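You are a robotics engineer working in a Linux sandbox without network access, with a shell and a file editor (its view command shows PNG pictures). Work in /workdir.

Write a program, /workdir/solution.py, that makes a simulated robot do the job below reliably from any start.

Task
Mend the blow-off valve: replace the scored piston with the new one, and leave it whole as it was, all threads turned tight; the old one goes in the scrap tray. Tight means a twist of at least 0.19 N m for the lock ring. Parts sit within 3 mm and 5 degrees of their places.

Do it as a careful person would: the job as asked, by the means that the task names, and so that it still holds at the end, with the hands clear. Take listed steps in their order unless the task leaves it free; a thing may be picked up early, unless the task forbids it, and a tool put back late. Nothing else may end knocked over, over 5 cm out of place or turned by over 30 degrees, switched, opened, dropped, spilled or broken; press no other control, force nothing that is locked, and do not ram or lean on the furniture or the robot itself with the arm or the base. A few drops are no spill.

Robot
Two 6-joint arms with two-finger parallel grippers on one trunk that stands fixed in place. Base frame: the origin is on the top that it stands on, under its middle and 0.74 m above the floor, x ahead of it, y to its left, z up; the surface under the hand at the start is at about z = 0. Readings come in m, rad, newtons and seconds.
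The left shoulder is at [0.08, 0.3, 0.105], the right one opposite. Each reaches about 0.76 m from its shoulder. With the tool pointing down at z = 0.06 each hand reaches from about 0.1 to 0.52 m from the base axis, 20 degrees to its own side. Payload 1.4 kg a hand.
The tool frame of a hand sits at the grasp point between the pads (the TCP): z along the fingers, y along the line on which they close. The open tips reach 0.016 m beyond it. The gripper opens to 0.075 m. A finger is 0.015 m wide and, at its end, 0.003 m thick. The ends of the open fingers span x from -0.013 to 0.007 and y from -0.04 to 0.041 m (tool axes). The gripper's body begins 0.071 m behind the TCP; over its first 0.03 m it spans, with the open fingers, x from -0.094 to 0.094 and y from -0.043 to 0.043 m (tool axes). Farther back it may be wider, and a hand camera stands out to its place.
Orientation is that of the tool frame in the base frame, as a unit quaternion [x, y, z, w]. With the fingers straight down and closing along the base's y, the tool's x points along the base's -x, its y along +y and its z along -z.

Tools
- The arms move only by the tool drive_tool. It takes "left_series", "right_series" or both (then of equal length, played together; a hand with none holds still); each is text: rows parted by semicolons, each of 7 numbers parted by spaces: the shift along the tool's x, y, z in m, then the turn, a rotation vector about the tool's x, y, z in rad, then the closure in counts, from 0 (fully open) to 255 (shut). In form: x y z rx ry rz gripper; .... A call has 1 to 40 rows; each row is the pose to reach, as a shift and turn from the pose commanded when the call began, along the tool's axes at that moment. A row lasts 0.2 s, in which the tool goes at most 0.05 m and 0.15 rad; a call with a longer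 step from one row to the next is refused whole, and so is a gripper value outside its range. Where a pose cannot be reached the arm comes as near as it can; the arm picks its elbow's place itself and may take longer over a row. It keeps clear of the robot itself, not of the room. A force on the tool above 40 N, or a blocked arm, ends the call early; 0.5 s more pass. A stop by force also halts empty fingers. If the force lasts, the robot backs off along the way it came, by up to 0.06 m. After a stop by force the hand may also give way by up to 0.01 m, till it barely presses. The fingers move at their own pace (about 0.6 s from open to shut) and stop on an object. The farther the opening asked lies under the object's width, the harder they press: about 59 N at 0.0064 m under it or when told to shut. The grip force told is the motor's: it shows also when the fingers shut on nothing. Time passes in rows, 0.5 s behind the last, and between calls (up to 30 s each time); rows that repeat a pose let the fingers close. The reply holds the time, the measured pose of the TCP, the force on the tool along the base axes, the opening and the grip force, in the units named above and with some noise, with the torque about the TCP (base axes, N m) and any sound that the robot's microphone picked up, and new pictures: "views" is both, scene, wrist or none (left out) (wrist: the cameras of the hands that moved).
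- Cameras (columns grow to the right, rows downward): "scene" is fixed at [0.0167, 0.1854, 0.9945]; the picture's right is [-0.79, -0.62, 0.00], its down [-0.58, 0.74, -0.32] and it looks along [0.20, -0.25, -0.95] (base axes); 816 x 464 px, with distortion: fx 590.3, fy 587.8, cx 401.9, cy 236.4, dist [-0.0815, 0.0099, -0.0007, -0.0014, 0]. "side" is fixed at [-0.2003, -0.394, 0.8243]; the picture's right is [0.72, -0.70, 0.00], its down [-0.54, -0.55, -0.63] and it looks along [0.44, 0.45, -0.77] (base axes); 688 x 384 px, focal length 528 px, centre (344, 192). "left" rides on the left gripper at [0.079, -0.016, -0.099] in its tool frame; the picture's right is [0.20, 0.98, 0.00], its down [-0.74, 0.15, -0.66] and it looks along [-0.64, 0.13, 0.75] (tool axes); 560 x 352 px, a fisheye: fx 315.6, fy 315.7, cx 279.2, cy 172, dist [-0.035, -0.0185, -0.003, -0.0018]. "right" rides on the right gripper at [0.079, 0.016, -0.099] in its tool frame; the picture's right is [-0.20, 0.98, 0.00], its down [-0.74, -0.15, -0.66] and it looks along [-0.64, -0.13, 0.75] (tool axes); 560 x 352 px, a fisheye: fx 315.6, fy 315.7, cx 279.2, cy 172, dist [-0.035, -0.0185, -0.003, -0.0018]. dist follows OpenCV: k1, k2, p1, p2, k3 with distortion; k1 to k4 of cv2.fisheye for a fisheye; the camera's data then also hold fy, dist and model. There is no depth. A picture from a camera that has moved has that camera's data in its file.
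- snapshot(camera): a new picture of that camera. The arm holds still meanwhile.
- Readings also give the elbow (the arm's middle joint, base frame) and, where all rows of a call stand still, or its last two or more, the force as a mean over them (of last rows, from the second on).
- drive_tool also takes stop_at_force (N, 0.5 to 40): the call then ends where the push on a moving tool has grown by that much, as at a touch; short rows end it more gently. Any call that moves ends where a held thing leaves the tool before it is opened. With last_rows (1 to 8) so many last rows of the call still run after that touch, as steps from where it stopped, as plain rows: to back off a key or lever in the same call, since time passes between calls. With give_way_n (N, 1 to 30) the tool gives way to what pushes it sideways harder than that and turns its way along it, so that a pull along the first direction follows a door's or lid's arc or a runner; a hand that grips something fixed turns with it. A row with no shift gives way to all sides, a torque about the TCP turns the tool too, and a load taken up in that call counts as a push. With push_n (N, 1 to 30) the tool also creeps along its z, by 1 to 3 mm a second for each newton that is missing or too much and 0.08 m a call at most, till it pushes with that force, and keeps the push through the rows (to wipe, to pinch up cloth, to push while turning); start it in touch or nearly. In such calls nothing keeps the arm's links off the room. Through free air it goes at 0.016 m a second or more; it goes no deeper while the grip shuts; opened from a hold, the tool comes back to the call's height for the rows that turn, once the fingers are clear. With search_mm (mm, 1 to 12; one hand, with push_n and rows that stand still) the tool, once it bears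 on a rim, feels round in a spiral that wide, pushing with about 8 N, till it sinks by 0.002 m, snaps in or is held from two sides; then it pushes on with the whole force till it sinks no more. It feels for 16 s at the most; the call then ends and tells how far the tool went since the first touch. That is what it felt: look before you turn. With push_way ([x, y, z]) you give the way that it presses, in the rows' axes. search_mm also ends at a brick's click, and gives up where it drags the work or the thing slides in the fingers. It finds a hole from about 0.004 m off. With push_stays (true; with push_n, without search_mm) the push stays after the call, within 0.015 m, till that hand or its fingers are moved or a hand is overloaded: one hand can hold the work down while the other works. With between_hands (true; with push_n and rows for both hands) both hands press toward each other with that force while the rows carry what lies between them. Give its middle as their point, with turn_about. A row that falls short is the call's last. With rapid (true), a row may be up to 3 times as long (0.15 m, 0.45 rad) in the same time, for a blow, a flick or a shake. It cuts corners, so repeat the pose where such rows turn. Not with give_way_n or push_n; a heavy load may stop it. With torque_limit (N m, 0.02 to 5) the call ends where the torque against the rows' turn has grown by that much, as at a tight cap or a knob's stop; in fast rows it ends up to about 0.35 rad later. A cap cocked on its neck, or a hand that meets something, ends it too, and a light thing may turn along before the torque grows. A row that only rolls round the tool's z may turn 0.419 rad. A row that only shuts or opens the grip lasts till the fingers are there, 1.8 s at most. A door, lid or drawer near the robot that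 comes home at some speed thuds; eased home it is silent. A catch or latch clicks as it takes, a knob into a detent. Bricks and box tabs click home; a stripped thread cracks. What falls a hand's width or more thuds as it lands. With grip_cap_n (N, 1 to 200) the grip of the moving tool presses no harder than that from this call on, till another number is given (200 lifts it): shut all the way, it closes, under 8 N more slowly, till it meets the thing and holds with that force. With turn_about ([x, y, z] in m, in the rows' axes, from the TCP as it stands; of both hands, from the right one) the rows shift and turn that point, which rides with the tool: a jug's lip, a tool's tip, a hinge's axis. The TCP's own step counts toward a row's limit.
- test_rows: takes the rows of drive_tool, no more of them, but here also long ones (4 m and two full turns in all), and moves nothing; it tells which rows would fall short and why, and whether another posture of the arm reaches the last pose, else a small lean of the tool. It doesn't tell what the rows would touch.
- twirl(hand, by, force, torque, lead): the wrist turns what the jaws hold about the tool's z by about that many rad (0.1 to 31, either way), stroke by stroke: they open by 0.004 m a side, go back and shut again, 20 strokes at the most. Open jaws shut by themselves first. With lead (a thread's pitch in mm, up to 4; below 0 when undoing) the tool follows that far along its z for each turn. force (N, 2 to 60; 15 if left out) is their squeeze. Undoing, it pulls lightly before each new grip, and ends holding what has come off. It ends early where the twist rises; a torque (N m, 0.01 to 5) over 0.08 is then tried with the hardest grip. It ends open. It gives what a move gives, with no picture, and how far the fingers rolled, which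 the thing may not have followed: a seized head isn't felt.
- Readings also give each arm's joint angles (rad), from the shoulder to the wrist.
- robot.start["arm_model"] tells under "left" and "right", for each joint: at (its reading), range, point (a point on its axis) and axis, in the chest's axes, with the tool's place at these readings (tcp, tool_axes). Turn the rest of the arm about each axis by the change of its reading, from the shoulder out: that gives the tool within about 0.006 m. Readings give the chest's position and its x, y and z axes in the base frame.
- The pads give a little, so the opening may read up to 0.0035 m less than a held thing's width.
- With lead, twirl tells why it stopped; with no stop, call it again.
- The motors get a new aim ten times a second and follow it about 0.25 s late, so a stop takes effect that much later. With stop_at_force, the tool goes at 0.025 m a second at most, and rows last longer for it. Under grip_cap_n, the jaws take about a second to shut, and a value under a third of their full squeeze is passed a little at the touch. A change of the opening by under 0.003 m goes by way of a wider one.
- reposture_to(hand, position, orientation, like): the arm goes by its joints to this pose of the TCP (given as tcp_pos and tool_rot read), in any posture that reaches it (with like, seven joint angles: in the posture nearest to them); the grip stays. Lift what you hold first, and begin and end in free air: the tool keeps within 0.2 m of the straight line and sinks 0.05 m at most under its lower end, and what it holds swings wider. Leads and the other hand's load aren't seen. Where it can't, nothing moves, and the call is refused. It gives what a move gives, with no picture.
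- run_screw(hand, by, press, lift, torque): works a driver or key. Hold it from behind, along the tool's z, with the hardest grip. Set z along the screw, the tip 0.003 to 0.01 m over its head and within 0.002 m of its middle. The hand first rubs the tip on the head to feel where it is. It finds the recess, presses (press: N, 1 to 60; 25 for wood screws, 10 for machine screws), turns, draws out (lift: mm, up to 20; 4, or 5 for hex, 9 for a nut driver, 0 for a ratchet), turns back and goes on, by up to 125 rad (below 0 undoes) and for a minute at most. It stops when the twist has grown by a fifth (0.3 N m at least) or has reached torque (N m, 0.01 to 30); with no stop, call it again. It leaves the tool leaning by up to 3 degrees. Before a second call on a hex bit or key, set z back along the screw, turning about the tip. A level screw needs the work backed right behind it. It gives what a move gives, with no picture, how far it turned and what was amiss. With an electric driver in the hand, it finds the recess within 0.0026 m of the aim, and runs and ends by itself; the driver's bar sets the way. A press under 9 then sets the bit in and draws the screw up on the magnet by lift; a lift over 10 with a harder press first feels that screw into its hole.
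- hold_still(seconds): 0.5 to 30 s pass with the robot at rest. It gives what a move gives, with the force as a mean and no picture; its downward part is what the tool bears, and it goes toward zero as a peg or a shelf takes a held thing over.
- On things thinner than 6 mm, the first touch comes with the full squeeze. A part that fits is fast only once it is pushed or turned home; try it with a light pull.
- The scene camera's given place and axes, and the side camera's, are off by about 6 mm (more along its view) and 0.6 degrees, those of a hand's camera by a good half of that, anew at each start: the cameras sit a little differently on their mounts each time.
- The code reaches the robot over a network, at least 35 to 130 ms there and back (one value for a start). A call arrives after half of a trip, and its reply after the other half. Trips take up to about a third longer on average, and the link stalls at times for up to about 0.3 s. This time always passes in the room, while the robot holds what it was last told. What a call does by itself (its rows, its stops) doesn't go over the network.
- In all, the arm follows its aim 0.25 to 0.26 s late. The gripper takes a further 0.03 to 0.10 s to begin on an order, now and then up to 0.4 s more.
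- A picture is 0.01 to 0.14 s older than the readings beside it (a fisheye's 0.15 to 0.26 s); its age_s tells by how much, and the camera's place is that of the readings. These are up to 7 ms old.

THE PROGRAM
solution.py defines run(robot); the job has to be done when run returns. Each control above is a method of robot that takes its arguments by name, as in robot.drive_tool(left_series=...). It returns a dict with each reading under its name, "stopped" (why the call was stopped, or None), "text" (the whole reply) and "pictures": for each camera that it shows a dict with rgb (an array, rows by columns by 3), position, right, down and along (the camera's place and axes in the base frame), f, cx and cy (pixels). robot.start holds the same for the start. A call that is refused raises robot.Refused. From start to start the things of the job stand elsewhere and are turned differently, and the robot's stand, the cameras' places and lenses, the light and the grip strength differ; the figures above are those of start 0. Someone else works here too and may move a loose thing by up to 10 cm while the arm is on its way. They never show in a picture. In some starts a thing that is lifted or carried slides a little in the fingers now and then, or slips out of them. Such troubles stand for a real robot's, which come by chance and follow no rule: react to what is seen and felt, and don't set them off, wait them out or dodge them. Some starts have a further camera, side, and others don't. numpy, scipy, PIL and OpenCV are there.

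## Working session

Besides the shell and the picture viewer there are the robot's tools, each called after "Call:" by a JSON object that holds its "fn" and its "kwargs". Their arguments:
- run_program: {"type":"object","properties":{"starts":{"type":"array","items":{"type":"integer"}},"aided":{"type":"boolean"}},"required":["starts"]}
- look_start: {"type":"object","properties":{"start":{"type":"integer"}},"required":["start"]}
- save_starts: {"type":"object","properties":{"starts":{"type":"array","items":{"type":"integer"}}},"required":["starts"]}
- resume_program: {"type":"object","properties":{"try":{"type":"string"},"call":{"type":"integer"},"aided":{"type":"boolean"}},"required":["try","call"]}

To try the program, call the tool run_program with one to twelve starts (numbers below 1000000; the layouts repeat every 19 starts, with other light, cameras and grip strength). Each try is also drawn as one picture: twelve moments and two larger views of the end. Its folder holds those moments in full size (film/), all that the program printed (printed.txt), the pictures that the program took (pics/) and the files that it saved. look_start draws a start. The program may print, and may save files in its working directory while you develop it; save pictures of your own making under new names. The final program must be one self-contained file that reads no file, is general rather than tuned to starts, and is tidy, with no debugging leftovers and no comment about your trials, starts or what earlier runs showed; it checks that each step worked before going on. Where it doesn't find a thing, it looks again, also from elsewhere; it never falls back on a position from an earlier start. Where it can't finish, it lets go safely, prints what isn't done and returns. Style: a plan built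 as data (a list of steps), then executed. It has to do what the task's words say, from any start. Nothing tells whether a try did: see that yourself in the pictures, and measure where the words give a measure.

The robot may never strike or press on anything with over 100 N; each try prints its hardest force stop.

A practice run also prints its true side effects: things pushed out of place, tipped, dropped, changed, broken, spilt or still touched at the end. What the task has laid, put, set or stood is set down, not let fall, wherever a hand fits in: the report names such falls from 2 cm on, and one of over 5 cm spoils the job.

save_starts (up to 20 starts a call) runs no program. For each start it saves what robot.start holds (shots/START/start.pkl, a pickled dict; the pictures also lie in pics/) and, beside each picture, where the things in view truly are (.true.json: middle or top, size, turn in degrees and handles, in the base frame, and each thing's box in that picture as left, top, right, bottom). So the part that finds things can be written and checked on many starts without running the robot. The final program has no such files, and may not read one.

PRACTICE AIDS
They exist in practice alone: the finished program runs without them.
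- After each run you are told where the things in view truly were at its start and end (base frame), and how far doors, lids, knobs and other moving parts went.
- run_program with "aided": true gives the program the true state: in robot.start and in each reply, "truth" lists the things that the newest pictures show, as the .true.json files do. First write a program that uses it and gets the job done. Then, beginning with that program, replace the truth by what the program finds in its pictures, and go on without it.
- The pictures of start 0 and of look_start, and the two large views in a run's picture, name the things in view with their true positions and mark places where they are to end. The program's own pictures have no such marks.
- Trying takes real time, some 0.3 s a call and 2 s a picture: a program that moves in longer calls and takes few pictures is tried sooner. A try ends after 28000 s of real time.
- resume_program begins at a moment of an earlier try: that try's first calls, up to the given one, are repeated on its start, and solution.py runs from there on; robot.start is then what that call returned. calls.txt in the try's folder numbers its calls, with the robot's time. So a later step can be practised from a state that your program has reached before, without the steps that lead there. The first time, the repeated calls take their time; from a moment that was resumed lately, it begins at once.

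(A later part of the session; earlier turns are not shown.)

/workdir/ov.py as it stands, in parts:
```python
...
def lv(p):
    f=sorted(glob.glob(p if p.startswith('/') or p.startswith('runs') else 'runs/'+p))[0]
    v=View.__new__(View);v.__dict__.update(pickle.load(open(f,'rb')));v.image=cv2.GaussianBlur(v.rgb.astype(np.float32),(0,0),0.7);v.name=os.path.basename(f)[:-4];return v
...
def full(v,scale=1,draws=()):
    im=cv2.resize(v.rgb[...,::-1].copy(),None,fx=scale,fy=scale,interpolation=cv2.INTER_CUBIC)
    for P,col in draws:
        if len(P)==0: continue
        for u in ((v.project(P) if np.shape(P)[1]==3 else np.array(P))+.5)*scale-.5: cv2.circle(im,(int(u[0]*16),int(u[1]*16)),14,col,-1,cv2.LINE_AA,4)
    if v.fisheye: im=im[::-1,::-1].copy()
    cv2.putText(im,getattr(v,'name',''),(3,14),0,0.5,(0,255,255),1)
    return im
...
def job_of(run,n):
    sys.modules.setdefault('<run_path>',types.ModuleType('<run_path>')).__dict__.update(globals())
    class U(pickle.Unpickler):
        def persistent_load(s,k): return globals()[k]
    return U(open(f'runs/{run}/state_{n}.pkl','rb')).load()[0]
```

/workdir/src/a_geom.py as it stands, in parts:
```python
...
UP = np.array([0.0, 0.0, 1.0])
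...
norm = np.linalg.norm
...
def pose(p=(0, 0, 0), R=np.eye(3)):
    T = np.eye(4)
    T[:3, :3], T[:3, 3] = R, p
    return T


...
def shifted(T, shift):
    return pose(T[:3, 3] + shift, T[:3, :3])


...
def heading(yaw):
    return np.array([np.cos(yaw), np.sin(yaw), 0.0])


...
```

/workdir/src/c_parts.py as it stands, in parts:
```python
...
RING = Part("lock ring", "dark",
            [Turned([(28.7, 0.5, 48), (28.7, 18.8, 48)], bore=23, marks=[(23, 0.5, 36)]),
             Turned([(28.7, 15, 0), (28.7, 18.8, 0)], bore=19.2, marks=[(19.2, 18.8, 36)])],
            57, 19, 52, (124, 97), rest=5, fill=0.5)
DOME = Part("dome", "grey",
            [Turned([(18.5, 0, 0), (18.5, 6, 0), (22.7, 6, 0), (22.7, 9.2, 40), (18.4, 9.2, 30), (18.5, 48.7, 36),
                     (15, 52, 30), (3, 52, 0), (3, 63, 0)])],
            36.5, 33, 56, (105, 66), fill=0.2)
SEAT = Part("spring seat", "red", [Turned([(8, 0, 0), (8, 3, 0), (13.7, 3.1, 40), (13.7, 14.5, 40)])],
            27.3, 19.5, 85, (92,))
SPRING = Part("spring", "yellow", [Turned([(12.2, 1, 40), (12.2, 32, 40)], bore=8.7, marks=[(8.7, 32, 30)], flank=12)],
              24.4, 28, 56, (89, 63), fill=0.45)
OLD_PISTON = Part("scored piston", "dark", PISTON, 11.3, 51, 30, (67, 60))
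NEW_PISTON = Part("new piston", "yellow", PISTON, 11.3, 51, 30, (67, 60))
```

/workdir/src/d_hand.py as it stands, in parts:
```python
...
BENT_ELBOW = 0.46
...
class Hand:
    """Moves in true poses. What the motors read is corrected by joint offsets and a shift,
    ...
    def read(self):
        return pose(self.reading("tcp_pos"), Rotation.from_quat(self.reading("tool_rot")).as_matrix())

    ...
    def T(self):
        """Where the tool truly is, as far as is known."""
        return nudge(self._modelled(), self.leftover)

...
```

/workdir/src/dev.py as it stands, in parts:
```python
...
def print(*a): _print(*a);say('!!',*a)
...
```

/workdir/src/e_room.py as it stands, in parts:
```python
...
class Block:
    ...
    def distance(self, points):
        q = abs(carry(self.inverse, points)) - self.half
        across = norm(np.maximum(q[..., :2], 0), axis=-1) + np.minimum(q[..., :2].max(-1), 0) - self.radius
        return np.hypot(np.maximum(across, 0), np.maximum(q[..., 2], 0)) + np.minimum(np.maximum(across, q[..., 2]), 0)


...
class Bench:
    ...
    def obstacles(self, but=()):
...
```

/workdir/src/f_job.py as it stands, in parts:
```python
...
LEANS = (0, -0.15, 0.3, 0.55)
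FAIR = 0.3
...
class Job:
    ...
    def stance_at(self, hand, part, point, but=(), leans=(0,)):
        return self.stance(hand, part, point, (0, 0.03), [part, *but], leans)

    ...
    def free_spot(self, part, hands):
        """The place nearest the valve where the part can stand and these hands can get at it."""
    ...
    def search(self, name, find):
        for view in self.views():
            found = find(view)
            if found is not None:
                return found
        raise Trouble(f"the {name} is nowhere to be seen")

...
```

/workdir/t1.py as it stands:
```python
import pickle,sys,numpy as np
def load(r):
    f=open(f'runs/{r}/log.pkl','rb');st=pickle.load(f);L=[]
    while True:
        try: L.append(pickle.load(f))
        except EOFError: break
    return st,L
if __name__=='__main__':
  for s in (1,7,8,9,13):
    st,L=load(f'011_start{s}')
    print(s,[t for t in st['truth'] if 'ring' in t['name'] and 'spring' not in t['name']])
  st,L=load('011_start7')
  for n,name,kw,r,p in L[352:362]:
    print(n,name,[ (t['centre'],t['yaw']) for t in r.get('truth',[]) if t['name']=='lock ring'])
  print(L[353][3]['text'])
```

```bash
cd /workdir && awk '/^== 6/,/^== 7/' runs/016_start16/out.txt | cut -c1-200
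```

```text
== 6 put_on new piston real 603 cpu 20
      stance l new piston [333.8 -64.8   0. ] r 456 score 0.66 roll -1.8 lean 0.00
      stance l new piston [350.1 183.    0.2] r 313 score 1.00 roll 0.0 lean 0.00
      stance r new piston [333.8 -64.8   0. ] r 361 score 1.00 roll 0.0 lean 0.00
      stance r new piston [350.1 183.    0.2] r 563 score -1.00 roll 0.0 lean 0.00
      stance l new piston [350.1 183.    0.2] r 313 score 1.00 roll 0.0 lean 0.00
-- pick_up new piston left
-- park
#169 23 t315 r [-187.5 -458.9  156.5] tilt [ 0.3 -0. ] roll 0 F [-0.4, 0.4, -0.4] Tz -0.01 w 33.0 0.0
-- train
#170 1 t315 l [-186.4  588.1  155.2] tilt [-0.1  0.1] roll 0 F [0.6, 1.1, 0.0] Tz -0.01 w 75.1 0.0
#171 40 t324 l [-15.7 107.8 156.4] tilt [ 3.9 -4.1] roll 0 F [-0.1, -0.4, 0.6] Tz -0.02 w 75.1 0.1
#172 9 t326 l [-47.8  62.8 154.4] tilt [ 3.3 -4.7] roll 0 F [-1.7, -0.7, -0.5] Tz -0.04 w 75.1 0.0
mount True [ 83.  -16.9 -99. ]
      fit valve 0.84 [-23.6  -6.2  -0.   -0.8   1.7  -2.6] at 
#175 15 t331 l [-76.    2.4 139.8] tilt [ 2.4 -4.6] roll 60 F [-3.7, 5.8, -3.9] Tz 0.02 w 75.1 0.0
      fit valve 0.82 [-1.1 -2.2  0.4 -0.1 -0.1 -0.3] at 
#177 22 t336 l [ 18.6  72.6 140.3] tilt [ 3.9 -3.9] roll -60 F [-1.3, 1.5, -3.5] Tz -0.07 w 75.1 0.0
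      fit valve 0.80 [ 0.1  1.7 -0.2  0.1  0.2  0.2] at 
#179 15 t341 l [-28.8  40.1 155. ] tilt [ 5.4 -6.8] roll 0 F [1.5, -1.4, 1.6] Tz -0.04 w 75.1 0.1
      fit valve 0.83 [ 1.1 -0.1  0.1 -0.2 -0.1 -0. ] at 
      stance l new piston [350.1 183.    0.2] r 313 score 1.00 roll 0.0 lean 0.00
#181 20 t346 l [  1.5 254.7 109.6] tilt [-0.1  0.2] roll -0 F [-1.5, 1.0, -0.5] Tz -0.06 w 75.1 0.0
#182 1 t347 l [  1.5 254.2 109.6] tilt [-0.1  0.1] roll -0 F [-2.1, 0.3, -1.1] Tz -0.03 w 33.7 0.1
      fit scored piston 0.72 [-6.   2.3  0.6  0.5 -0.5 -0. ] at [344.1 185.3   0.7]
      colour new piston 0.91 0.00
      found new piston [344.1 185.3   0.7]
      truth new piston [333 179  27] y-119 t0
#184 2 t348 l [  1.5 254.2 109.7] tilt [-0.1  0.1] roll -0 F [-1.2, 0.2, -1.0] Tz -0.03 w 33.7 0.0
#185 8 t350 l [  8.6 251.1  79.1] tilt [-0.3 -0. ] roll -0 F [-0.2, 0.2, -0.6] Tz -0.01 w 33.7 0.0
      fit scored piston 0.76 [ 1.   0.5 -1.1  0.3 -0.3 -0. ] at [345.1 185.9  -0.4]
      colour new piston 0.92 0.00
      found new piston [345.1 185.9  -0.4]
      truth new piston [333 179  27] y-119 t0
#187 8 t353 l [ 10.1 250.3  52.7] tilt [ 0.2 -0. ] roll -0 F [-2.0, 0.1, -1.3] Tz 0.04 w 33.7 0.0
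      fit scored piston 0.77 [ 0.2 -1.3 -0.3  0.4 -0.4 -0. ] at [345.3 184.6  -0.7]
      colour new piston 0.88 0.00
      found new piston [345.3 184.6  -0.7]
      truth new piston [333 179  27] y-119 t0
#189 6 t355 l [ 10.4 250.3  49.9] tilt [-0.  -0.1] roll 0 F [-0.7, 0.0, 0.5] Tz -0.04 w 33.7 0.0
      fit scored piston 0.79 [ 0.4  0.7 -0.4  0.4 -0.1 -0. ] at [345.7 185.3  -1.1]
      colour new piston 0.87 0.00
      found new piston [345.7 185.3  -1.1]
      truth new piston [333 179  27] y-119 t0
-- grip new piston
#191 1 {'grip_cap_n': 35} t357 l [ 10.2 250.4  50.2] tilt [-0.  -0.1] roll 0 F [-1.4, 0.3, 0.2] Tz -0.05 w 11.2 28.5
      truth new piston [333 179  27] y-119 t0
      fit scored piston 0.78 [ 0.2  0.3 -0.2 -0.2  0.1  0. ] at [-1.5  0.3 51.1]
      hold [-1.5  0.3 51.1] lean -0.1
#193 4 t358 l [  9.9 249.3  71.1] tilt [-0.2 -0. ] roll 0 F [-2.7, 1.9, -2.7] Tz -0.04 w 11.2 29.2 part [ 11.2 249.   20. ]
      stance l new piston [333.8 -64.8   0. ] r 456 score 0.82 roll -1.8 lean 0.00
#194 36 t366 l [  0.3   1.  128. ] tilt [ 2.2 -3.4] roll -103 F [1.9, -2.8, 1.9] Tz -0.03 w 10.9 35.0 part [ 1.1 -2.9 77. ]
      truth new piston [315 -70 103] y107 t5
      fit scored piston 0.80 [ 0.5 -0.4 -1.   0.  -0.3 -0. ] at [-1.  -0.  50.2]
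      hold [-1.  -0.  50.2] lean 0.3
      fit valve 0.76 [-0.6 -1.8 -0.7 -0.3  0.3 -0.2] at 
-- lower_in new piston
#196 7 t369 l [  0.6   0.1 115.4] tilt [ 1.9 -2. ] roll -103 F [-4.9, 8.9, -5.1] Tz -0.03 w 10.9 35.2 part [ 1.4 -2.  65.3]
      truth new piston [315 -72  90] y107 t3
      fit scored piston 0.72 [ 0.2 -0.1 -0.6 -0.1 -0.3  0. ] at [-1.3  0.2 50.5]
      hold [-1.3  0.2 50.5] lean 0.2
      fit valve 0.74 [-0.1  0.3 -0.7  0.2  0.1 -0.2] at 
#198 6 t371 l [  1.8   1.5 109.1] tilt [ 1.2 -1.2] roll -103 F [-5.0, 8.8, -4.6] Tz -0.04 w 10.9 35.4 part [ 1.8 -0.3 58.6]
#199 6 t372 l [  0.6   0.4 110.9] tilt [ 1.2 -1.2] roll -103 F [-3.9, 6.6, -3.4] Tz 0.04 w 10.9 35.0 part [ 0.6 -1.4 60.4]
      truth new piston [315 -71  84] y107 t2
      fit scored piston 0.64 [-0.  -0.2 -0.2 -0.  -0.2 -0. ] at [-1.6  0.2 50.9]
      hold [-1.6  0.2 50.9] lean 0.2
      fit valve 0.74 [ 0.2  0.2  0.2 -0.1  0.1  0.2] at 
#201 6 t375 l [  1.7   0.2 110.5] tilt [ 1.3 -1.7] roll -103 F [2.0, -4.6, 1.2] Tz 0.05 w 10.9 35.1 part [ 1.5 -2.1 59.6]
      truth new piston [316 -71  84] y107 t2
      fit scored piston 0.63 [ 2.8 -0.7 -1.8 -0.4  1.2 -0. ] at [ 1.3 -0.4 49.4]
      hold [ 1.3 -0.4 49.4] lean -1.3
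      fit valve 0.73 [ 0.4 -0.5  1.  -0.2 -0.  -0. ] at 
#203 6 t378 l [ -1.1  -0.3 109.1] tilt [ 0.3 -1.9] roll -103 F [-6.6, 11.3, -6.2] Tz -0.03 w 10.9 34.9 part [ 0.2 -1.1 59.7]
#204 6 t380 l [  0.4  -0.4 109.3] tilt [ 0.3 -2.1] roll -103 F [-4.8, 8.8, -4.7] Tz 0.0 w 10.9 34.7 part [ 1.7 -1.3 59.9]
      truth new piston [315 -72  84] y107 t3
      fit scored piston 0.60 [ 3.1 -0.5 -1.5 -0.7  1.7 -0. ] at [ 1.6 -0.1 49.6]
      hold [ 1.6 -0.1 49.6] lean -1.8
      fit valve 0.74 [-1.2 -0.  -0.8  0.2  0.  -0. ] at 
-- touch_down
#206 8 t383 l [  1.7   0.8 100.5] tilt [-0.9 -0.8] roll -103 F [0.2, -1.5, -0.3] Tz 0.02 w 10.9 34.4 part [ 2.3  0.9 50.9]
#207 8 t385 l [ 2.3  0.2 90.8] tilt [-1.6  0.3] roll -103 F [1.5, -2.8, 0.5] Tz 0.01 w 10.9 35.4 part [ 2.3  1.2 41.2]
#208 8 t388 l [ 1.2 -0.2 83.3] tilt [-1.4  0.1] roll -103 F [-3.0, 4.4, -2.4] Tz -0.07 w 10.9 34.6 part [ 1.4  0.7 33.7]
#209 7 t390 l [ 2.1  0.4 83.2] tilt [-1.1 -0.1] roll -103 F [-0.5, -0.2, 2.3] Tz -0.01 w 10.9 34.9 part [ 2.5  1.1 33.6]
#210 2 t391 l [ 1.9  0.1 86.1] tilt [-1.3  0.1] roll -103 F [-1.9, 4.1, -1.5] Tz 0.01 w 10.9 34.7 part [ 2.1  1.  36.5]
      truth new piston [315 -70  60] y107 t1
      fit scored piston 0.72 [-0.2 -0.1  0.4 -0.1 -0.   0. ] at [-1.7  0.3 51.5]
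      hold [-1.7  0.3 51.5] lean -0.1
      fit valve 0.71 [ 0.1 -0.4  1.  -0.2 -0.2  0.4] at 
#212 18 t395 l [ 2.6  1.  82.6] tilt [-0.2  0.1] roll -103 F [-0.9, 2.2, -1.0] Tz 0.0 w 10.9 34.4 part [ 0.9  0.1 31.1]
-- touch_down
#213 7 t397 l [ 2.3  1.  82.4] tilt [0. 0.] roll -103 F [-0.7, 1.8, 0.4] Tz -0.02 w 11.2 35.9 part [ 0.9  0.1 30.9]
#214 2 t398 l [ 2.4  1.2 84. ] tilt [0. 0.] roll -103 F [-2.1, 3.3, -2.5] Tz -0.02 w 11.2 35.3 part [ 1.   0.3 32.5]
      truth new piston [315 -70  59] y107 t0
      fit scored piston 0.76 [-0.3  0.   0.5 -0.1  0.1  0. ] at [-1.8  0.3 51.7]
      hold [-1.8  0.3 51.7] lean -0.2
      fit valve 0.71 [ 1.1  0.8 -0.2 -0.1 -0.   0. ] at 
#216 18 t403 l [ 2.6  0.4 82.8] tilt [-0.4  0.4] roll -103 F [0.1, -3.1, 2.7] Tz 0.06 w 11.2 35.1 part [ 0.7 -0.3 31.1]
-- touch_down
#217 7 t405 l [ 1.9  0.6 82.5] tilt [ 0.1 -0.1] roll -103 F [1.4, -3.0, 2.5] Tz -0.01 w 11.2 35.3 part [ 0.5 -0.5 30.9]
#218 2 t406 l [ 1.5  1.  82.8] tilt [-0.1 -0.1] roll -103 F [0.1, 0.1, -0.3] Tz -0.02 w 11.2 35.8 part [-0.1 -0.2 31.2]
      truth new piston [315 -70  57] y107 t1
      fit scored piston 0.73 [-0.4 -0.2  0.2 -0.  -0.4 -0. ] at [-1.9  0.2 51.3]
      hold [-1.9  0.2 51.3] lean 0.3
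      fit valve 0.69 [ 0.1 -0.1  0.3 -0.   0.1  0. ] at 
-- release
#220 1 t407 l [ 1.3  0.7 82.6] tilt [ 0.2 -0.1] roll -103 F [0.9, -1.7, -0.5] Tz -0.02 w 33.0 0.1
#221 4 t408 l [  2.4   0.1 115.7] tilt [ 1.7 -2.3] roll -103 F [6.7, -10.5, 3.5] Tz -0.06 w 33.0 0.1
      fit valve 0.73 [-0.  -0.4  1.2 -0.1 -0.1 -0.4] at 
      fit scored piston 0.84 [-0.2 -0.1  0.2 -0.  -0.2  0. ] at [333.5 -64.8  30.3]
      fit scored piston 0.84 [-0.1  0.  -3.4 -0.1 -0.1 -0. ] at [333.7 -64.8  30.6]
      lift_of new piston 0.0002494853328867466
      truth new piston [315 -70  57] y107 t0
kept 222 
== 7 put_on spring real 788 cpu 28
```

```bash
cd /workdir && grep -h -A4 -E "^-- grip (scored|new) piston" runs/016_*/out.txt | grep -E "fit|hold" | cut -c1-150 | paste - - | head -60
```

```text
      fit scored piston 0.39 [ 0.4 -1.3 -0.   0.  -0.3 -0. ] at [-0.3 -1.3 50.1]	      hold [-0.7 -0.  50.1] lean 0.3
      fit scored piston 0.74 [-0.2  0.1  0.  -0.2  0.   0. ] at [-1.9  0.1 51.8]	      hold [-1.9  0.1 51.8] lean 0.1
      fit scored piston 0.49 [-0.   0.2  0.1 -0.  -0.  -0. ] at [-1.7  0.2 52.5]	      hold [ 2.3  0.3 45.1] lean 1.8
      fit scored piston 0.80 [ 0.2  0.2 -0.3 -0.3 -0.   0. ] at [-1.2  0.2 50.3]	      hold [-1.2  0.2 50.3] lean 0.1
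      fit scored piston 0.57 [ 1.   1.6 -0.7  0.1  0.7 -0. ] at [-0.2  1.6 49.9]	      hold [-0.2  1.6 49.9] lean -0.6
      fit scored piston 0.78 [ 0.2  0.3 -0.2 -0.2  0.1  0. ] at [-1.5  0.3 51.1]	      hold [-1.5  0.3 51.1] lean -0.1
      fit scored piston 0.56 [ 1.8  0.3 -1.6 -0.   0.7 -0. ] at [ 1.   0.3 50.2]	      hold [ 1.   0.3 50.2] lean -0.6
      fit scored piston 0.81 [ 0.3 -0.1 -0.2 -0.1  0.  -0. ] at [-1.5 -0.1 51.1]	      hold [-1.5 -0.1 51.1] lean 0.1
      fit scored piston 0.62 [ 1.5 -0.5 -1.3 -0.3  0.8 -0. ] at [ 0.5 -0.5 49.5]	      hold [ 0.5 -0.5 49.5] lean -0.9
      fit scored piston 0.77 [ 0.7 -0.4 -0.4  0.2 -0.   0. ] at [-1.2 -0.4 49.7]	      hold [-1.2 -0.4 49.7] lean 0.1
      fit scored piston 0.53 [ 1.2  0.  -1.3  0.1  0.2  0. ] at [ 0.1  0.  49.5]	      hold [ 0.1  0.  49.5] lean -0.0
      fit scored piston 0.72 [ 0.3  0.2 -0.3 -0.   0.1  0. ] at [-1.8  0.2 51.6]	      hold [-1.8  0.2 51.6] lean -0.1
      fit scored piston 0.35 [ 0.5 -1.1 -0.1 -0.1  0.2 -0. ] at [-1.  -1.1 51.1]	      hold [ 1.  -0.  45.3] lean 1.4
      fit scored piston 0.72 [-0.1  0.3 -0.3 -0.1  0.2 -0. ] at [-1.4  0.3 50.2]	      hold [-1.4  0.3 50.2] lean -0.3
      fit scored piston 0.62 [-0.5  0.3  0.1 -0.1 -0.2 -0. ] at [-1.8  0.3 52.4]	      hold [-1.8  0.3 52.4] lean 0.2
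      fit scored piston 0.79 [ 0.1 -0.2 -0.  -0.  -0.7 -0. ] at [-2.  -0.2 52.5]	      hold [-2.  -0.2 52.5] lean 0.6
      fit scored piston 0.52 [ 2.   0.8 -0.2 -0.  -0.5  0. ] at [ 1.   0.8 50.6]	      hold [ 1.   0.8 50.6] lean 0.7
      fit scored piston 0.77 [-0.  -0.1 -0.1 -0.3  0.2  0. ] at [-2.  -0.1 51.9]	      hold [-2.  -0.1 51.9] lean -0.1
      fit scored piston 0.44 [ 1.5  0.  -1.3  0.   0.9  0. ] at [ 0.8  0.  51.4]	      hold [ 2.4  0.3 45.9] lean 2.2
      fit scored piston 0.79 [-0.7 -0.2 -0.3 -0.1  0.1 -0. ] at [-2.9 -0.2 50.6]	      hold [-2.9 -0.2 50.6] lean -0.0
      fit scored piston 0.55 [-0.9  0.2  0.2 -0.1 -0.2 -0. ] at [-2.2  0.2 50.7]	      hold [-2.2  0.2 50.7] lean 0.3
      fit scored piston 0.76 [-0.4 -0.1  0.1  0.1 -0.4 -0. ] at [-1.2 -0.1 51.4]	      hold [-1.2 -0.1 51.4] lean 0.4
      fit scored piston 0.49 [ 2.1  0.4 -1.6 -0.   0.7 -0. ] at [ 0.4  0.4 49.8]	      hold [ 0.4  0.4 49.8] lean -0.6
      fit scored piston 0.76 [-0.1  0.1  0.  -0.3  0.5 -0. ] at [-1.3  0.1 51.4]	      hold [-1.3  0.1 51.4] lean -0.6
```

```bash
cd /workdir && cat > a9.py <<'E'
import re,glob,sys,numpy as np,collections
D=collections.defaultdict(list)
for f in sorted(glob.glob('runs/%s/out.txt'%sys.argv[1])):
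    L=open(f).read().split('\n');ctx=None;first=False
    for i,l in enumerate(L):
        if l.startswith('=='): step=l.split(' real')[0].split(' ',2)[2]
        if l.startswith('-- grip'): first=True
        if l.startswith('-- ') and l.split()[1] in('take_off','set_down','pick_up','lower_in','touch_down'): ctx=l.split()[1]
        if l.startswith('      hold'):
            m=re.match(r'      fit (.*) (\d\.\d\d) \[([^\]]*)\]',L[i-1])
            h=np.array(re.search(r'\[([^\]]*)\]',l)[1].split(),float)
            if m: D[(step,ctx,first)].append((float(m[2]),*np.array(m[3].split(),float)[[0,2,4]]))
            first=False
np.set_printoptions(precision=2,suppress=True,linewidth=200)
for k,v in D.items():
    v=np.array(v);print('%-60s'%(k,),len(v),'sup',np.percentile(v[:,0],[0,10,50,100]),'dx',np.percentile(v[:,1],[0,50,100]),'dz',np.percentile(v[:,2],[0,50,100]),'lean',np.percentile(v[:,3],[0,50,100]))
E
python3 a9.py '016_*'
```

```text
Traceback (most recent call last):
  File "/workdir/a9.py", line 6, in <module>
    if l.startswith('=='): step=l.split(' real')[0].split(' ',2)[2]
                                ~~~~~~~~~~~~~~~~~~~~~~~~~~~~~~~~^^^
IndexError: list index out of range
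```

```bash
cd /workdir && sed -i "s/split(' ',2)\[2\]/split(' ',2)[-1]/" a9.py && python3 a9.py '016_*'
```

```text
('lay_aside lock ring', 'take_off', True)                    12 sup [0.59 0.65 0.72 0.77] dx [-1.4  -0.05  1.5 ] dz [-2.  -0.6  1.7] lean [-0.8  0.   1. ]
('lay_aside lock ring', 'take_off', False)                   12 sup [0.66 0.67 0.73 0.79] dx [-0.6 -0.2  0. ] dz [-0.1  0.   0.8] lean [-1.4 -0.8 -0.5]
('lay_aside lock ring', 'set_down', False)                   12 sup [0.67 0.67 0.73 0.79] dx [-0.6 -0.2  0. ] dz [-0.3  0.1  3.9] lean [-2.5 -0.9 -0.5]
('lay_aside dome', 'take_off', True)                         12 sup [0.65 0.69 0.76 0.81] dx [-1.7  -1.05 -0.4 ] dz [-0.1   0.75  1.6 ] lean [-0.5  0.   0.7]
('lay_aside dome', 'take_off', False)                        12 sup [0.68 0.71 0.77 0.82] dx [-0.3 -0.1  0.1] dz [-0.8  0.1  0.4] lean [-0.5  0.   0.3]
('lay_aside dome', 'set_down', False)                        12 sup [0.66 0.71 0.77 0.8 ] dx [-0.6  -0.35  0.1 ] dz [-0.3  0.2  0.7] lean [-0.4 -0.2  0.2]
('lay_aside spring seat', 'take_off', True)                  12 sup [0.82 0.83 0.85 0.86] dx [-1.4 -0.1  0.6] dz [-0.8  0.3  1. ] lean [-1.  -0.9 -0.4]
('lay_aside spring seat', 'take_off', False)                 12 sup [0.81 0.84 0.84 0.87] dx [-0.4  -0.15  0.1 ] dz [-0.3   0.15  0.4 ] lean [-0.7  -0.35 -0.2 ]
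('lay_aside spring seat', 'set_down', False)                 12 sup [0.85 0.86 0.86 0.86] dx [-0.8 -0.5  0. ] dz [-0.1  0.5  0.8] lean [-1.1 -0.6 -0.3]
('lay_aside spring', 'take_off', True)                       12 sup [0.76 0.79 0.82 0.86] dx [-0.9 -0.4  0. ] dz [-0.4   0.45  1.  ] lean [-0.3   0.05  0.4 ]
('lay_aside spring', 'take_off', False)                      12 sup [0.77 0.77 0.81 0.86] dx [0.  0.3 0.6] dz [-0.5  -0.05  0.3 ] lean [0.2 0.3 0.5]
('lay_aside spring', 'set_down', False)                      12 sup [0.78 0.79 0.8  0.84] dx [-0.4  0.   0.4] dz [-0.3  0.   0.5] lean [-0.4  0.1  0.4]
('scrap scored piston', 'take_off', True)                    12 sup [0.35 0.4  0.53 0.62] dx [-0.9  1.1  2.1] dz [-1.6  -0.45  0.2 ] lean [-0.5  0.2  0.9]
('scrap scored piston', 'take_off', False)                   12 sup [0.67 0.74 0.76 0.79] dx [-2.1 -0.9  1.4] dz [-3.3  -2.05  2.1 ] lean [-2.7  -1.55  0.1 ]
('scrap scored piston', 'set_down', False)                   12 sup [0.73 0.74 0.77 0.82] dx [-2.4  -1.45  0.8 ] dz [-2.7  -0.55  4.7 ] lean [-2.3  -1.05 -0.2 ]
('put_on new piston', 'pick_up', True)                       12 sup [0.72 0.72 0.77 0.81] dx [-0.7   0.05  0.7 ] dz [-0.4 -0.2  0.1] lean [-0.7   0.05  0.5 ]
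('put_on new piston', 'pick_up', False)                      12 sup [0.78 0.8  0.83 0.84] dx [-0.3   0.15  0.5 ] dz [-1.    0.25  1.3 ] lean [-0.3  0.4  1. ]
('put_on new piston', 'lower_in', False)                     40 sup [0.6  0.72 0.78 0.83] dx [-0.4 -0.   3.1] dz [-1.8  0.2  1.3] lean [-0.3  0.3  1.7]
('put_on new piston', 'touch_down', False)                   14 sup [0.72 0.73 0.76 0.8 ] dx [-0.4  0.1  1. ] dz [-0.3  0.2  1.1] lean [-0.4  0.2  0.9]
('put_on spring', 'pick_up', True)                           12 sup [0.79 0.79 0.82 0.84] dx [-0.9  -0.05  0.4 ] dz [-0.8 -0.1  0.3] lean [-0.6 -0.2  0.2]
('put_on spring', 'pick_up', False)                          12 sup [0.76 0.76 0.81 0.84] dx [-0.4  0.4  0.6] dz [-0.9 -0.3  0.2] lean [0.  0.3 0.6]
('put_on spring', 'lower_in', False)                         39 sup [0.74 0.76 0.81 0.85] dx [-0.7  0.4  0.6] dz [-0.7 -0.3  0.2] lean [-0.1  0.3  0.5]
('put_on spring', 'touch_down', False)                       12 sup [0.75 0.75 0.81 0.84] dx [-1.2  0.1  0.2] dz [-0.3  0.   0.2] lean [-0.5  0.   0.3]
('put_on spring seat', 'pick_up', True)                      11 sup [0.84 0.85 0.86 0.87] dx [-1.1 -0.3  0.4] dz [-0.1  0.2  0.8] lean [-1.4 -0.7 -0.1]
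('put_on spring seat', 'pick_up', False)                     11 sup [0.82 0.82 0.85 0.86] dx [-0.6 -0.2  0.1] dz [-0.1  0.3  0.8] lean [-0.6 -0.4  0. ]
('put_on spring seat', 'lower_in', False)                    20 sup [0.77 0.78 0.82 0.84] dx [-0.6 -0.   1.4] dz [-1.3 -0.   0.7] lean [-0.6 -0.2  0.6]
('put_on spring seat', 'touch_down', False)                  11 sup [0.82 0.84 0.85 0.86] dx [-0.9 -0.3  0.4] dz [-0.5  0.4  1. ] lean [-0.9 -0.4  0. ]
('put_on dome', 'pick_up', True)                             11 sup [0.7  0.73 0.76 0.81] dx [-1.1 -0.2  0.4] dz [-0.4  0.2  0.7] lean [-0.9 -0.2  0.7]
('put_on dome', 'pick_up', False)                            11 sup [0.67 0.69 0.76 0.81] dx [-0.3 -0.1  0.6] dz [-1.   0.1  1.1] lean [-0.4  0.   0.8]
('put_on dome', 'lower_in', False)                           38 sup [0.67 0.69 0.76 0.8 ] dx [-0.2  0.   1. ] dz [-0.5  0.2  1.2] lean [-0.2  0.2  0.9]
('put_on dome', 'touch_down', False)                         11 sup [0.7  0.7  0.76 0.81] dx [-0.3  0.   0.6] dz [-0.2  0.3  1.2] lean [0.  0.1 0.9]
('screw_on lock ring', 'pick_up', True)                      11 sup [0.55 0.58 0.69 0.79] dx [-0.3  0.1  0.3] dz [-0.4 -0.2  0.1] lean [0.  0.3 1.1]
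('screw_on lock ring', 'pick_up', False)                     11 sup [0.67 0.67 0.75 0.79] dx [-0.3 -0.1  0.1] dz [-0.2  0.1  0.4] lean [-0.6 -0.3  0.1]
('screw_on lock ring', 'lower_in', False)                    45 sup [0.62 0.64 0.71 0.77] dx [-0.4  0.   0.3] dz [-0.2  0.   0.4] lean [-0.7  0.   0.6]
('screw_on lock ring', 'touch_down', False)                  11 sup [0.64 0.67 0.7  0.75] dx [-0.1  0.3  0.5] dz [-0.5 -0.1  0.3] lean [1.  1.7 2.2]
```

```bash
cd /workdir && ls runs/016_start20 runs/016_start20/views | head -30; python3 - <<'E'
exec(open('ov.py').read())
v=lv('016_start20/views/023*scene*');cv2.imwrite('v/m.png',full(v,1.5))
j=job_of('016_start20',226)
print(j.bench.leaflet,j.bench.axis,{p.name:T[:3,3] for p,T in j.bench.loose.items()})
E
```

```text
runs/016_start20:
calls.txt
film
film.png
log.pkl
out.txt
pics
printed.txt
solution.py
state_0.pkl
state_108.pkl
state_126.pkl
state_150.pkl
state_169.pkl
state_200.pkl
state_226.pkl
state_6.pkl
state_90.pkl
views

runs/016_start20/views:
0005_scene.pkl
0006_scene.pkl
0010_l_.pkl
0012_l_.pkl
0014_l_.pkl
0016_l_.pkl
0019_l_.pkl
0021_l_.pkl
0023_l_.pkl
[array([ 0.29, -0.09], dtype=float32), array([0.33, 0.32], dtype=float32)] [ 0.16  0.09 -0.  ] {'lock ring': array([ 0.23,  0.26, -0.  ]), 'dome': array([ 0.23,  0.37, -0.  ]), 'spring seat': array([ 0.26,  0.19, -0.  ]), 'scored piston': array([ 0.15, -0.11,  0.01])}
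```

View /workdir/v/m.png

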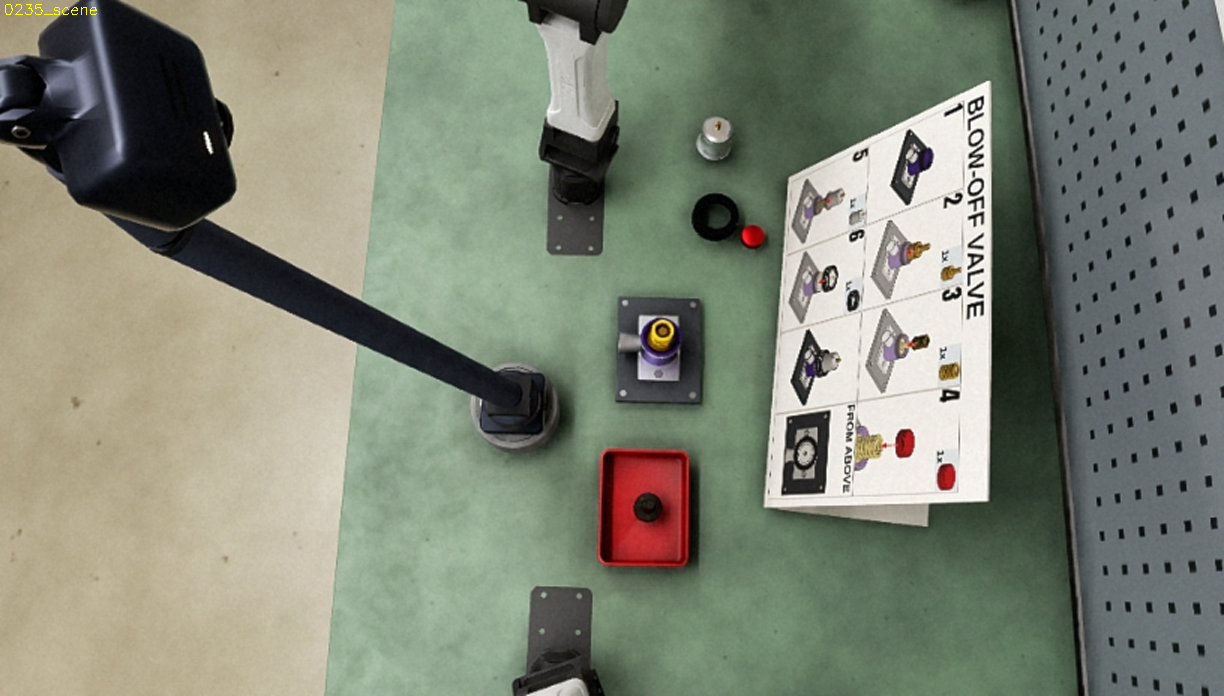

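```bash
cd /workdir && python3 ev.py '01[1-6]_*' | grep MOVED | cut -c1-220; cat runs/016_start20/printed.txt | tail -20; ls shots | tr '\n' ' '
```

```text
   011_start3 175 176 t374 MOVED new piston [0.3, 0.238, 0.027] 0 -> [0.225, 0.211, 0.027] 0 | tcp [0.2998, 0.2358, 0.0769] [0.1364, -0.5318, 0.1526]
   013_start15 149 150 t286 MOVED scored piston [0.212, -0.131, 0.06] 4 -> [0.212, -0.127, 0.062] 3 | tcp [0.1867, -0.1516, 0.0921] [0.1469, -0.5232, 0.1554]
   013_start15 152 153 t290 MOVED scored piston [0.211, -0.129, 0.06] 3 -> [0.214, -0.14, 0.095] 9 | tcp [0.1879, -0.1618, 0.1281] [0.1469, -0.5232, 0.1554]
   013_start15 171 172 t320 MOVED scored piston [0.184, -0.136, 0.144] 14 -> [0.103, -0.153, 0.137] 13 | tcp [0.0715, -0.171, 0.1725] [0.1468, -0.5232, 0.1555]
   013_start15 173 174 t324 MOVED scored piston [0.106, -0.153, 0.135] 13 -> [0.109, -0.15, 0.134] 12 | tcp [0.0796, -0.1693, 0.1685] [0.1469, -0.5232, 0.1555]
   013_start15 175 176 t325 MOVED scored piston [0.109, -0.15, 0.134] 12 -> [0.111, -0.14, 0.098] 8 | tcp [0.0826, -0.1632, 0.1313] [0.1469, -0.5232, 0.1555]
   013_start15 176 177 t328 MOVED scored piston [0.111, -0.14, 0.098] 8 -> [0.113, -0.154, 0.132] 13 | tcp [0.0837, -0.1727, 0.1669] [0.1469, -0.5232, 0.1555]
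   013_start15 179 180 t332 MOVED scored piston [0.113, -0.155, 0.134] 13 -> [0.015, -0.112, 0.129] 11 | tcp [-0.0195, -0.1329, 0.1654] [0.1469, -0.5232, 0.1555]
   013_start15 185 186 t338 MOVED scored piston [0.018, -0.116, 0.131] 12 -> [0.02, -0.125, 0.101] 12 | tcp [-0.013, -0.146, 0.1373] [0.1469, -0.5232, 0.1555]
   013_start15 186 187 t343 MOVED scored piston [0.02, -0.125, 0.101] 12 -> [0.021, -0.11, 0.162] 12 | tcp [-0.0116, -0.1301, 0.1974] [0.1469, -0.5232, 0.1555]
   013_start15 188 189 t345 MOVED scored piston [0.021, -0.11, 0.162] 12 -> [0.02, -0.114, 0.177] 14 | tcp [-0.0131, -0.1329, 0.2142] [0.1469, -0.5232, 0.1555]
   013_start15 189 190 t347 MOVED scored piston [0.02, -0.114, 0.177] 14 -> [-0.021, -0.074, 0.17] 14 | tcp [-0.0581, -0.0922, 0.2071] [0.1469, -0.5232, 0.1555]
   013_start15 193 194 t351 MOVED scored piston [-0.023, -0.073, 0.17] 14 -> [-0.02, -0.077, 0.171] 14 | tcp [-0.055, -0.0953, 0.2083] [0.1469, -0.5232, 0.1555]
   013_start15 197 198 t356 MOVED scored piston [-0.018, -0.079, 0.171] 14 -> [-0.018, -0.079, 0.204] 16 | tcp [-0.0528, -0.0954, 0.2419] [0.1469, -0.5232, 0.1555]
   013_start15 199 200 t360 MOVED scored piston [-0.018, -0.079, 0.204] 16 -> [-0.017, -0.063, 0.235] 21 | tcp [-0.0505, -0.0782, 0.2741] [0.1469, -0.5232, 0.1555]
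   016_start14 164 165 t302 MOVED new piston [0.182, 0.112, 0.027] 0 -> [0.242, 0.106, 0.027] 0 | tcp [0.1472, 0.5233, 0.1538] [0.214, 0.0802, 0.1096]
   016_start15 151 152 t285 MOVED scored piston [0.205, -0.108, 0.061] 2 -> [0.204, -0.106, 0.032] 2 | tcp [0.1837, -0.1325, 0.0627] [0.1472, -0.5232, 0.1556]
   016_start19 288 289 t484 MOVED lock ring [0.329, -0.264, 0.01] 0 -> [0.367, -0.3, 0.01] 0 | tcp [0.1469, 0.5235, 0.1548] [0.3276, -0.2637, 0.041]
   016_start20 164 165 t305 MOVED scored piston [0.156, -0.112, 0.038] 1 -> [0.155, -0.11, 0.031] 1 | tcp [0.1356, -0.1379, 0.0617] [0.147, -0.5244, 0.1562]
   016_start20 230 231 t393 MOVED spring seat [0.266, 0.179, 0.008] 0 -> [0.28, 0.228, 0.008] 0 | tcp [0.2625, 0.1642, 0.0422] [0.1469, -0.5244, 0.1562]
   016_start24 199 200 t362 MOVED piston spring [0.371, 0.171, 0.016] 0 -> [0.365, 0.116, 0.016] 0 | tcp [0.3709, 0.1667, 0.0553] [0.1468, -0.5238, 0.1551]
put_on (spring seat): the spring seat does not stand where it should
put_on (spring seat): the left hand fell short
put_on (spring seat): the left hand fell short
put_on (spring seat): the left hand fell short
put_on (spring seat): the left hand fell short
put_on (spring seat): the left hand fell short
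in carry_out
    raise Trouble(f"{ATTEMPTS} attempts failed")
<run_path>.Trouble: 6 attempts failed

0 1 10 11 12 13 14 15 16 17 18 2 3 4 5 6 7 8 9 
```

```bash
cd /workdir && nproc && cat > mc.py <<'E'
exec(open('ov.py').read())
import re,multiprocessing as mp
def layouts():
    out={}
    for d in sorted(glob.glob('runs/01[1-9]_start*')):
        n=int(d.split('start')[1])%19
        try: m=re.search(r'kept (\d+) *\n== 1 ',open(d+'/out.txt').read())
        except FileNotFoundError: continue
        if m: out[n]=(d[5:],int(m[1]))
    return out
LAY=layouts()
def job_for(n):
    j=job_of(*LAY[n])
    for h in j.hands: h.sag=np.zeros(6);h.chain.low[2]=BENT_ELBOW
    Hand.reaches=lambda s,*a:True
    j.hand=j.main
    return j
def lay(j):
    b=j.bench
    for p in RING,DOME,SEAT,SPRING:
        b.stack.remove(p);b.loose[p]=pose(j.free_spot(p,[j.main]))
    b.stack=[];b.loose[OLD_PISTON]=shifted(b.tray,.004*UP)
def one(n):
    j=job_for(n);b=j.bench;lay(j);spots={p.name:T[:2,3].round(3) for p,T in b.loose.items()};res=[];rng=np.random.default_rng(n)
    for p in NEW_PISTON,SPRING,SEAT,DOME,RING:
        T0=b.loose.pop(p);k=0
        while k<N:
            q=T0[:3,3]*[1,1,0]+rng.uniform(.045,.09)*heading(rng.uniform(0,7))
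            if min(o.distance(q+.005*UP) for o in b.obstacles())<p.radius+.006: continue
            k+=1;b.loose[p]=pose(q)
            up=max(j.stance_at(h,p,q).score for h in j.hands)
            le=max(j.stance_at(h,p,q,leans=LEANS).score for h in j.hands) if up<FAIR else up
            keep=b.loose;b.loose={p:pose(q)}
            al=max(j.stance_at(h,p,q,leans=LEANS).score for h in j.hands) if le<FAIR else le
            b.loose=keep;b.loose.pop(p);res.append((p.name,up,le,al,*q[:2]))
        b.stack.append(p)
    return n,spots,res
N=20
if __name__=='__main__':
    if len(sys.argv)>1: exec(open(sys.argv[1]).read())
    with mp.Pool() as P: R=P.map(one,sorted(LAY))
    pickle.dump(R,open('v/mc.pkl','wb'))
    for n,spots,res in R:
        a=np.array([r[1:4] for r in res]);print(n,(a<FAIR).sum(0),(a<0.05).sum(0),{k[:6]:list(map(float,v)) for k,v in spots.items() if 'pist' not in k})
    for nm in 'new piston','spring','spring seat','dome','lock ring':
        a=np.array([r[1:4] for _,_,res in R for r in res if r[0]==nm]);print(nm,(a<FAIR).mean(0),(a<0.05).mean(0))
E
time OMP_NUM_THREADS=1 python3 mc.py
```

```text
2
0 [18 16 16] [11  7  7] {'lock r': [0.32, -0.265], 'dome': [0.08, -0.1], 'spring': [0.11, 0.035]}
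1 [15  8  8] [10  3  3] {'lock r': [0.23, 0.26], 'dome': [0.23, 0.365], 'spring': [0.245, -0.01]}
2 [14 11 11] [5 5 5] {'lock r': [0.08, -0.115], 'dome': [0.335, -0.265], 'spring': [0.245, -0.34]}
3 [8 4 3] [5 2 1] {'lock r': [0.17, 0.02], 'dome': [0.335, 0.155], 'spring': [0.185, 0.11]}
4 [13 10 10] [5 1 1] {'lock r': [0.125, 0.08], 'dome': [0.125, -0.025], 'spring': [0.26, 0.245]}
5 [14  9  7] [6 3 3] {'lock r': [0.26, 0.26], 'dome': [0.125, 0.005], 'spring': [0.365, 0.155]}
6 [13 10  6] [8 3 2] {'lock r': [0.23, 0.185], 'dome': [0.32, 0.14], 'spring': [0.11, -0.04]}
7 [2 1 1] [1 0 0] {'lock r': [0.17, 0.125], 'dome': [0.305, 0.275], 'spring': [0.395, 0.29]}
8 [12 10  6] [5 1 1] {'lock r': [0.125, 0.065], 'dome': [0.26, 0.215], 'spring': [0.14, -0.025]}
9 [4 3 3] [2 2 2] {'lock r': [0.17, -0.055], 'dome': [0.17, -0.16], 'spring': [0.215, 0.005]}
10 [11  4  2] [3 2 2] {'lock r': [0.17, 0.08], 'dome': [0.305, 0.215], 'spring': [0.185, -0.01]}
11 [7 1 0] [2 0 0] {'lock r': [0.2, 0.08], 'dome': [0.335, 0.23], 'spring': [0.2, -0.01]}
12 [6 4 0] [4 0 0] {'lock r': [0.185, 0.035], 'dome': [0.32, 0.17], 'spring': [0.23, 0.2]}
13 [21  8  7] [5 4 2] {'lock r': [0.245, 0.245], 'dome': [0.095, 0.095], 'spring': [0.32, 0.08]}
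14 [14 10  8] [4 1 1] {'lock r': [0.125, -0.055], 'dome': [0.14, 0.035], 'spring': [0.35, -0.145]}
15 [18 13  9] [11  9  5] {'lock r': [0.26, 0.23], 'dome': [0.095, 0.095], 'spring': [0.11, 0.02]}
16 [6 3 3] [1 0 0] {'lock r': [0.2, -0.07], 'dome': [0.2, -0.175], 'spring': [0.125, -0.13]}
17 [10  4  1] [5 1 1] {'lock r': [0.185, 0.125], 'dome': [0.32, 0.23], 'spring': [0.14, 0.035]}
18 [17 15 11] [12  8  6] {'lock r': [0.245, 0.335], 'dome': [0.095, 0.11], 'spring': [0.11, 0.035]}
new piston [0.03 0.02 0.02] [0.02 0.02 0.02]
spring [0.16 0.11 0.08] [0.07 0.05 0.03]
spring seat [0.24 0.15 0.09] [0.14 0.04 0.03]
dome [0.06 0.05 0.05] [0.02 0.02 0.02]
lock ring [0.1  0.05 0.05] [0.02 0.01 0.01]
real	3m1.954s
user	5m48.063s
sys	0m0.091s
```

```bash
cd /workdir && cat > v/var1.py <<'E'
def free_spot(self, part, hands):
    bench = self.bench
    grid = np.array([[x, y, 0] for x in np.arange(0.08, 0.45, 0.015) for y in np.arange(-0.55, 0.55, 0.015)])
    room = np.min([block.distance(grid) for block in bench.obstacles([part])], 0) - part.radius
    cost = norm(grid - bench.axis, axis=1) + 6 * np.maximum(0.08 - room, 0)
    for hand in hands:
        cost += 4 * np.maximum(abs(norm(grid - hand.base, axis=1) - 0.27) - 0.07, 0)
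    order = [i for i in np.argsort(cost) if room[i] > 0.02][:40]
    for least in 0.85, 0.5, 0.1:
        for i in order:
            if all(self.stance_at(hand, part, grid[i], leans=[self.lean * (hand is self.hand)]).score > least for hand in hands):
                return grid[i]
Job.free_spot=free_spot
E
time OMP_NUM_THREADS=1 python3 mc.py v/var1.py
```

```text
0 [12  9  9] [5 1 1] {'lock r': [0.35, -0.31], 'dome': [0.08, -0.1], 'spring': [0.245, -0.37]}
1 [12  7  7] [6 5 5] {'lock r': [0.23, 0.41], 'dome': [0.245, 0.215], 'spring': [0.14, 0.5]}
2 [8 8 8] [4 4 4] {'lock r': [0.365, -0.295], 'dome': [0.08, -0.1], 'spring': [0.11, 0.035]}
3 [0 0 0] [0 0 0] {'lock r': [0.14, 0.095], 'dome': [0.155, -0.025], 'spring': [0.335, 0.155]}
4 [3 1 1] [1 1 1] {'lock r': [0.11, 0.095], 'dome': [0.26, 0.275], 'spring': [0.305, 0.17]}
5 [6 4 4] [5 3 3] {'lock r': [0.26, 0.29], 'dome': [0.32, 0.41], 'spring': [0.125, 0.005]}
6 [8 5 5] [6 1 1] {'lock r': [0.245, 0.215], 'dome': [0.305, 0.335], 'spring': [0.32, 0.065]}
7 [1 1 1] [0 0 0] {'lock r': [0.14, 0.095], 'dome': [0.305, 0.305], 'spring': [0.38, 0.395]}
8 [11  9  7] [8 6 5] {'lock r': [0.26, 0.245], 'dome': [0.125, 0.095], 'spring': [0.35, 0.2]}
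9 [2 0 0] [1 0 0] {'lock r': [0.14, -0.085], 'dome': [0.17, 0.035], 'spring': [0.395, -0.385]}
10 [6 4 4] [3 3 3] {'lock r': [0.14, 0.095], 'dome': [0.305, 0.245], 'spring': [0.365, 0.35]}
11 [3 1 1] [0 0 0] {'lock r': [0.17, 0.035], 'dome': [0.335, 0.26], 'spring': [0.215, 0.125]}
12 [1 1 1] [1 1 1] {'lock r': [0.155, 0.065], 'dome': [0.29, 0.2], 'spring': [0.14, -0.055]}
13 [18 14 14] [7 7 7] {'lock r': [0.23, 0.26], 'dome': [0.245, 0.395], 'spring': [0.095, 0.095]}
14 [8 6 5] [5 4 4] {'lock r': [0.11, -0.1], 'dome': [0.14, 0.02], 'spring': [0.23, -0.4]}
15 [9 7 7] [4 2 2] {'lock r': [0.275, 0.26], 'dome': [0.08, 0.11], 'spring': [0.245, 0.38]}
16 [2 1 1] [0 0 0] {'lock r': [0.17, -0.07], 'dome': [0.14, 0.05], 'spring': [0.215, 0.005]}
17 [9 9 9] [7 7 7] {'lock r': [0.32, 0.26], 'dome': [0.125, 0.095], 'spring': [0.2, 0.155]}
18 [11  6  6] [5 2 2] {'lock r': [0.23, 0.41], 'dome': [0.095, 0.095], 'spring': [0.335, 0.11]}
new piston [0.03 0.02 0.02] [0.02 0.01 0.01]
spring [0.08 0.06 0.06] [0.04 0.03 0.03]
spring seat [0.13 0.1  0.09] [0.09 0.06 0.06]
dome [0.07 0.06 0.06] [0.02 0.02 0.02]
lock ring [0.04 0.01 0.01] [0.01 0.   0.  ]
real	3m44.508s
user	7m11.416s
sys	0m0.141s
```

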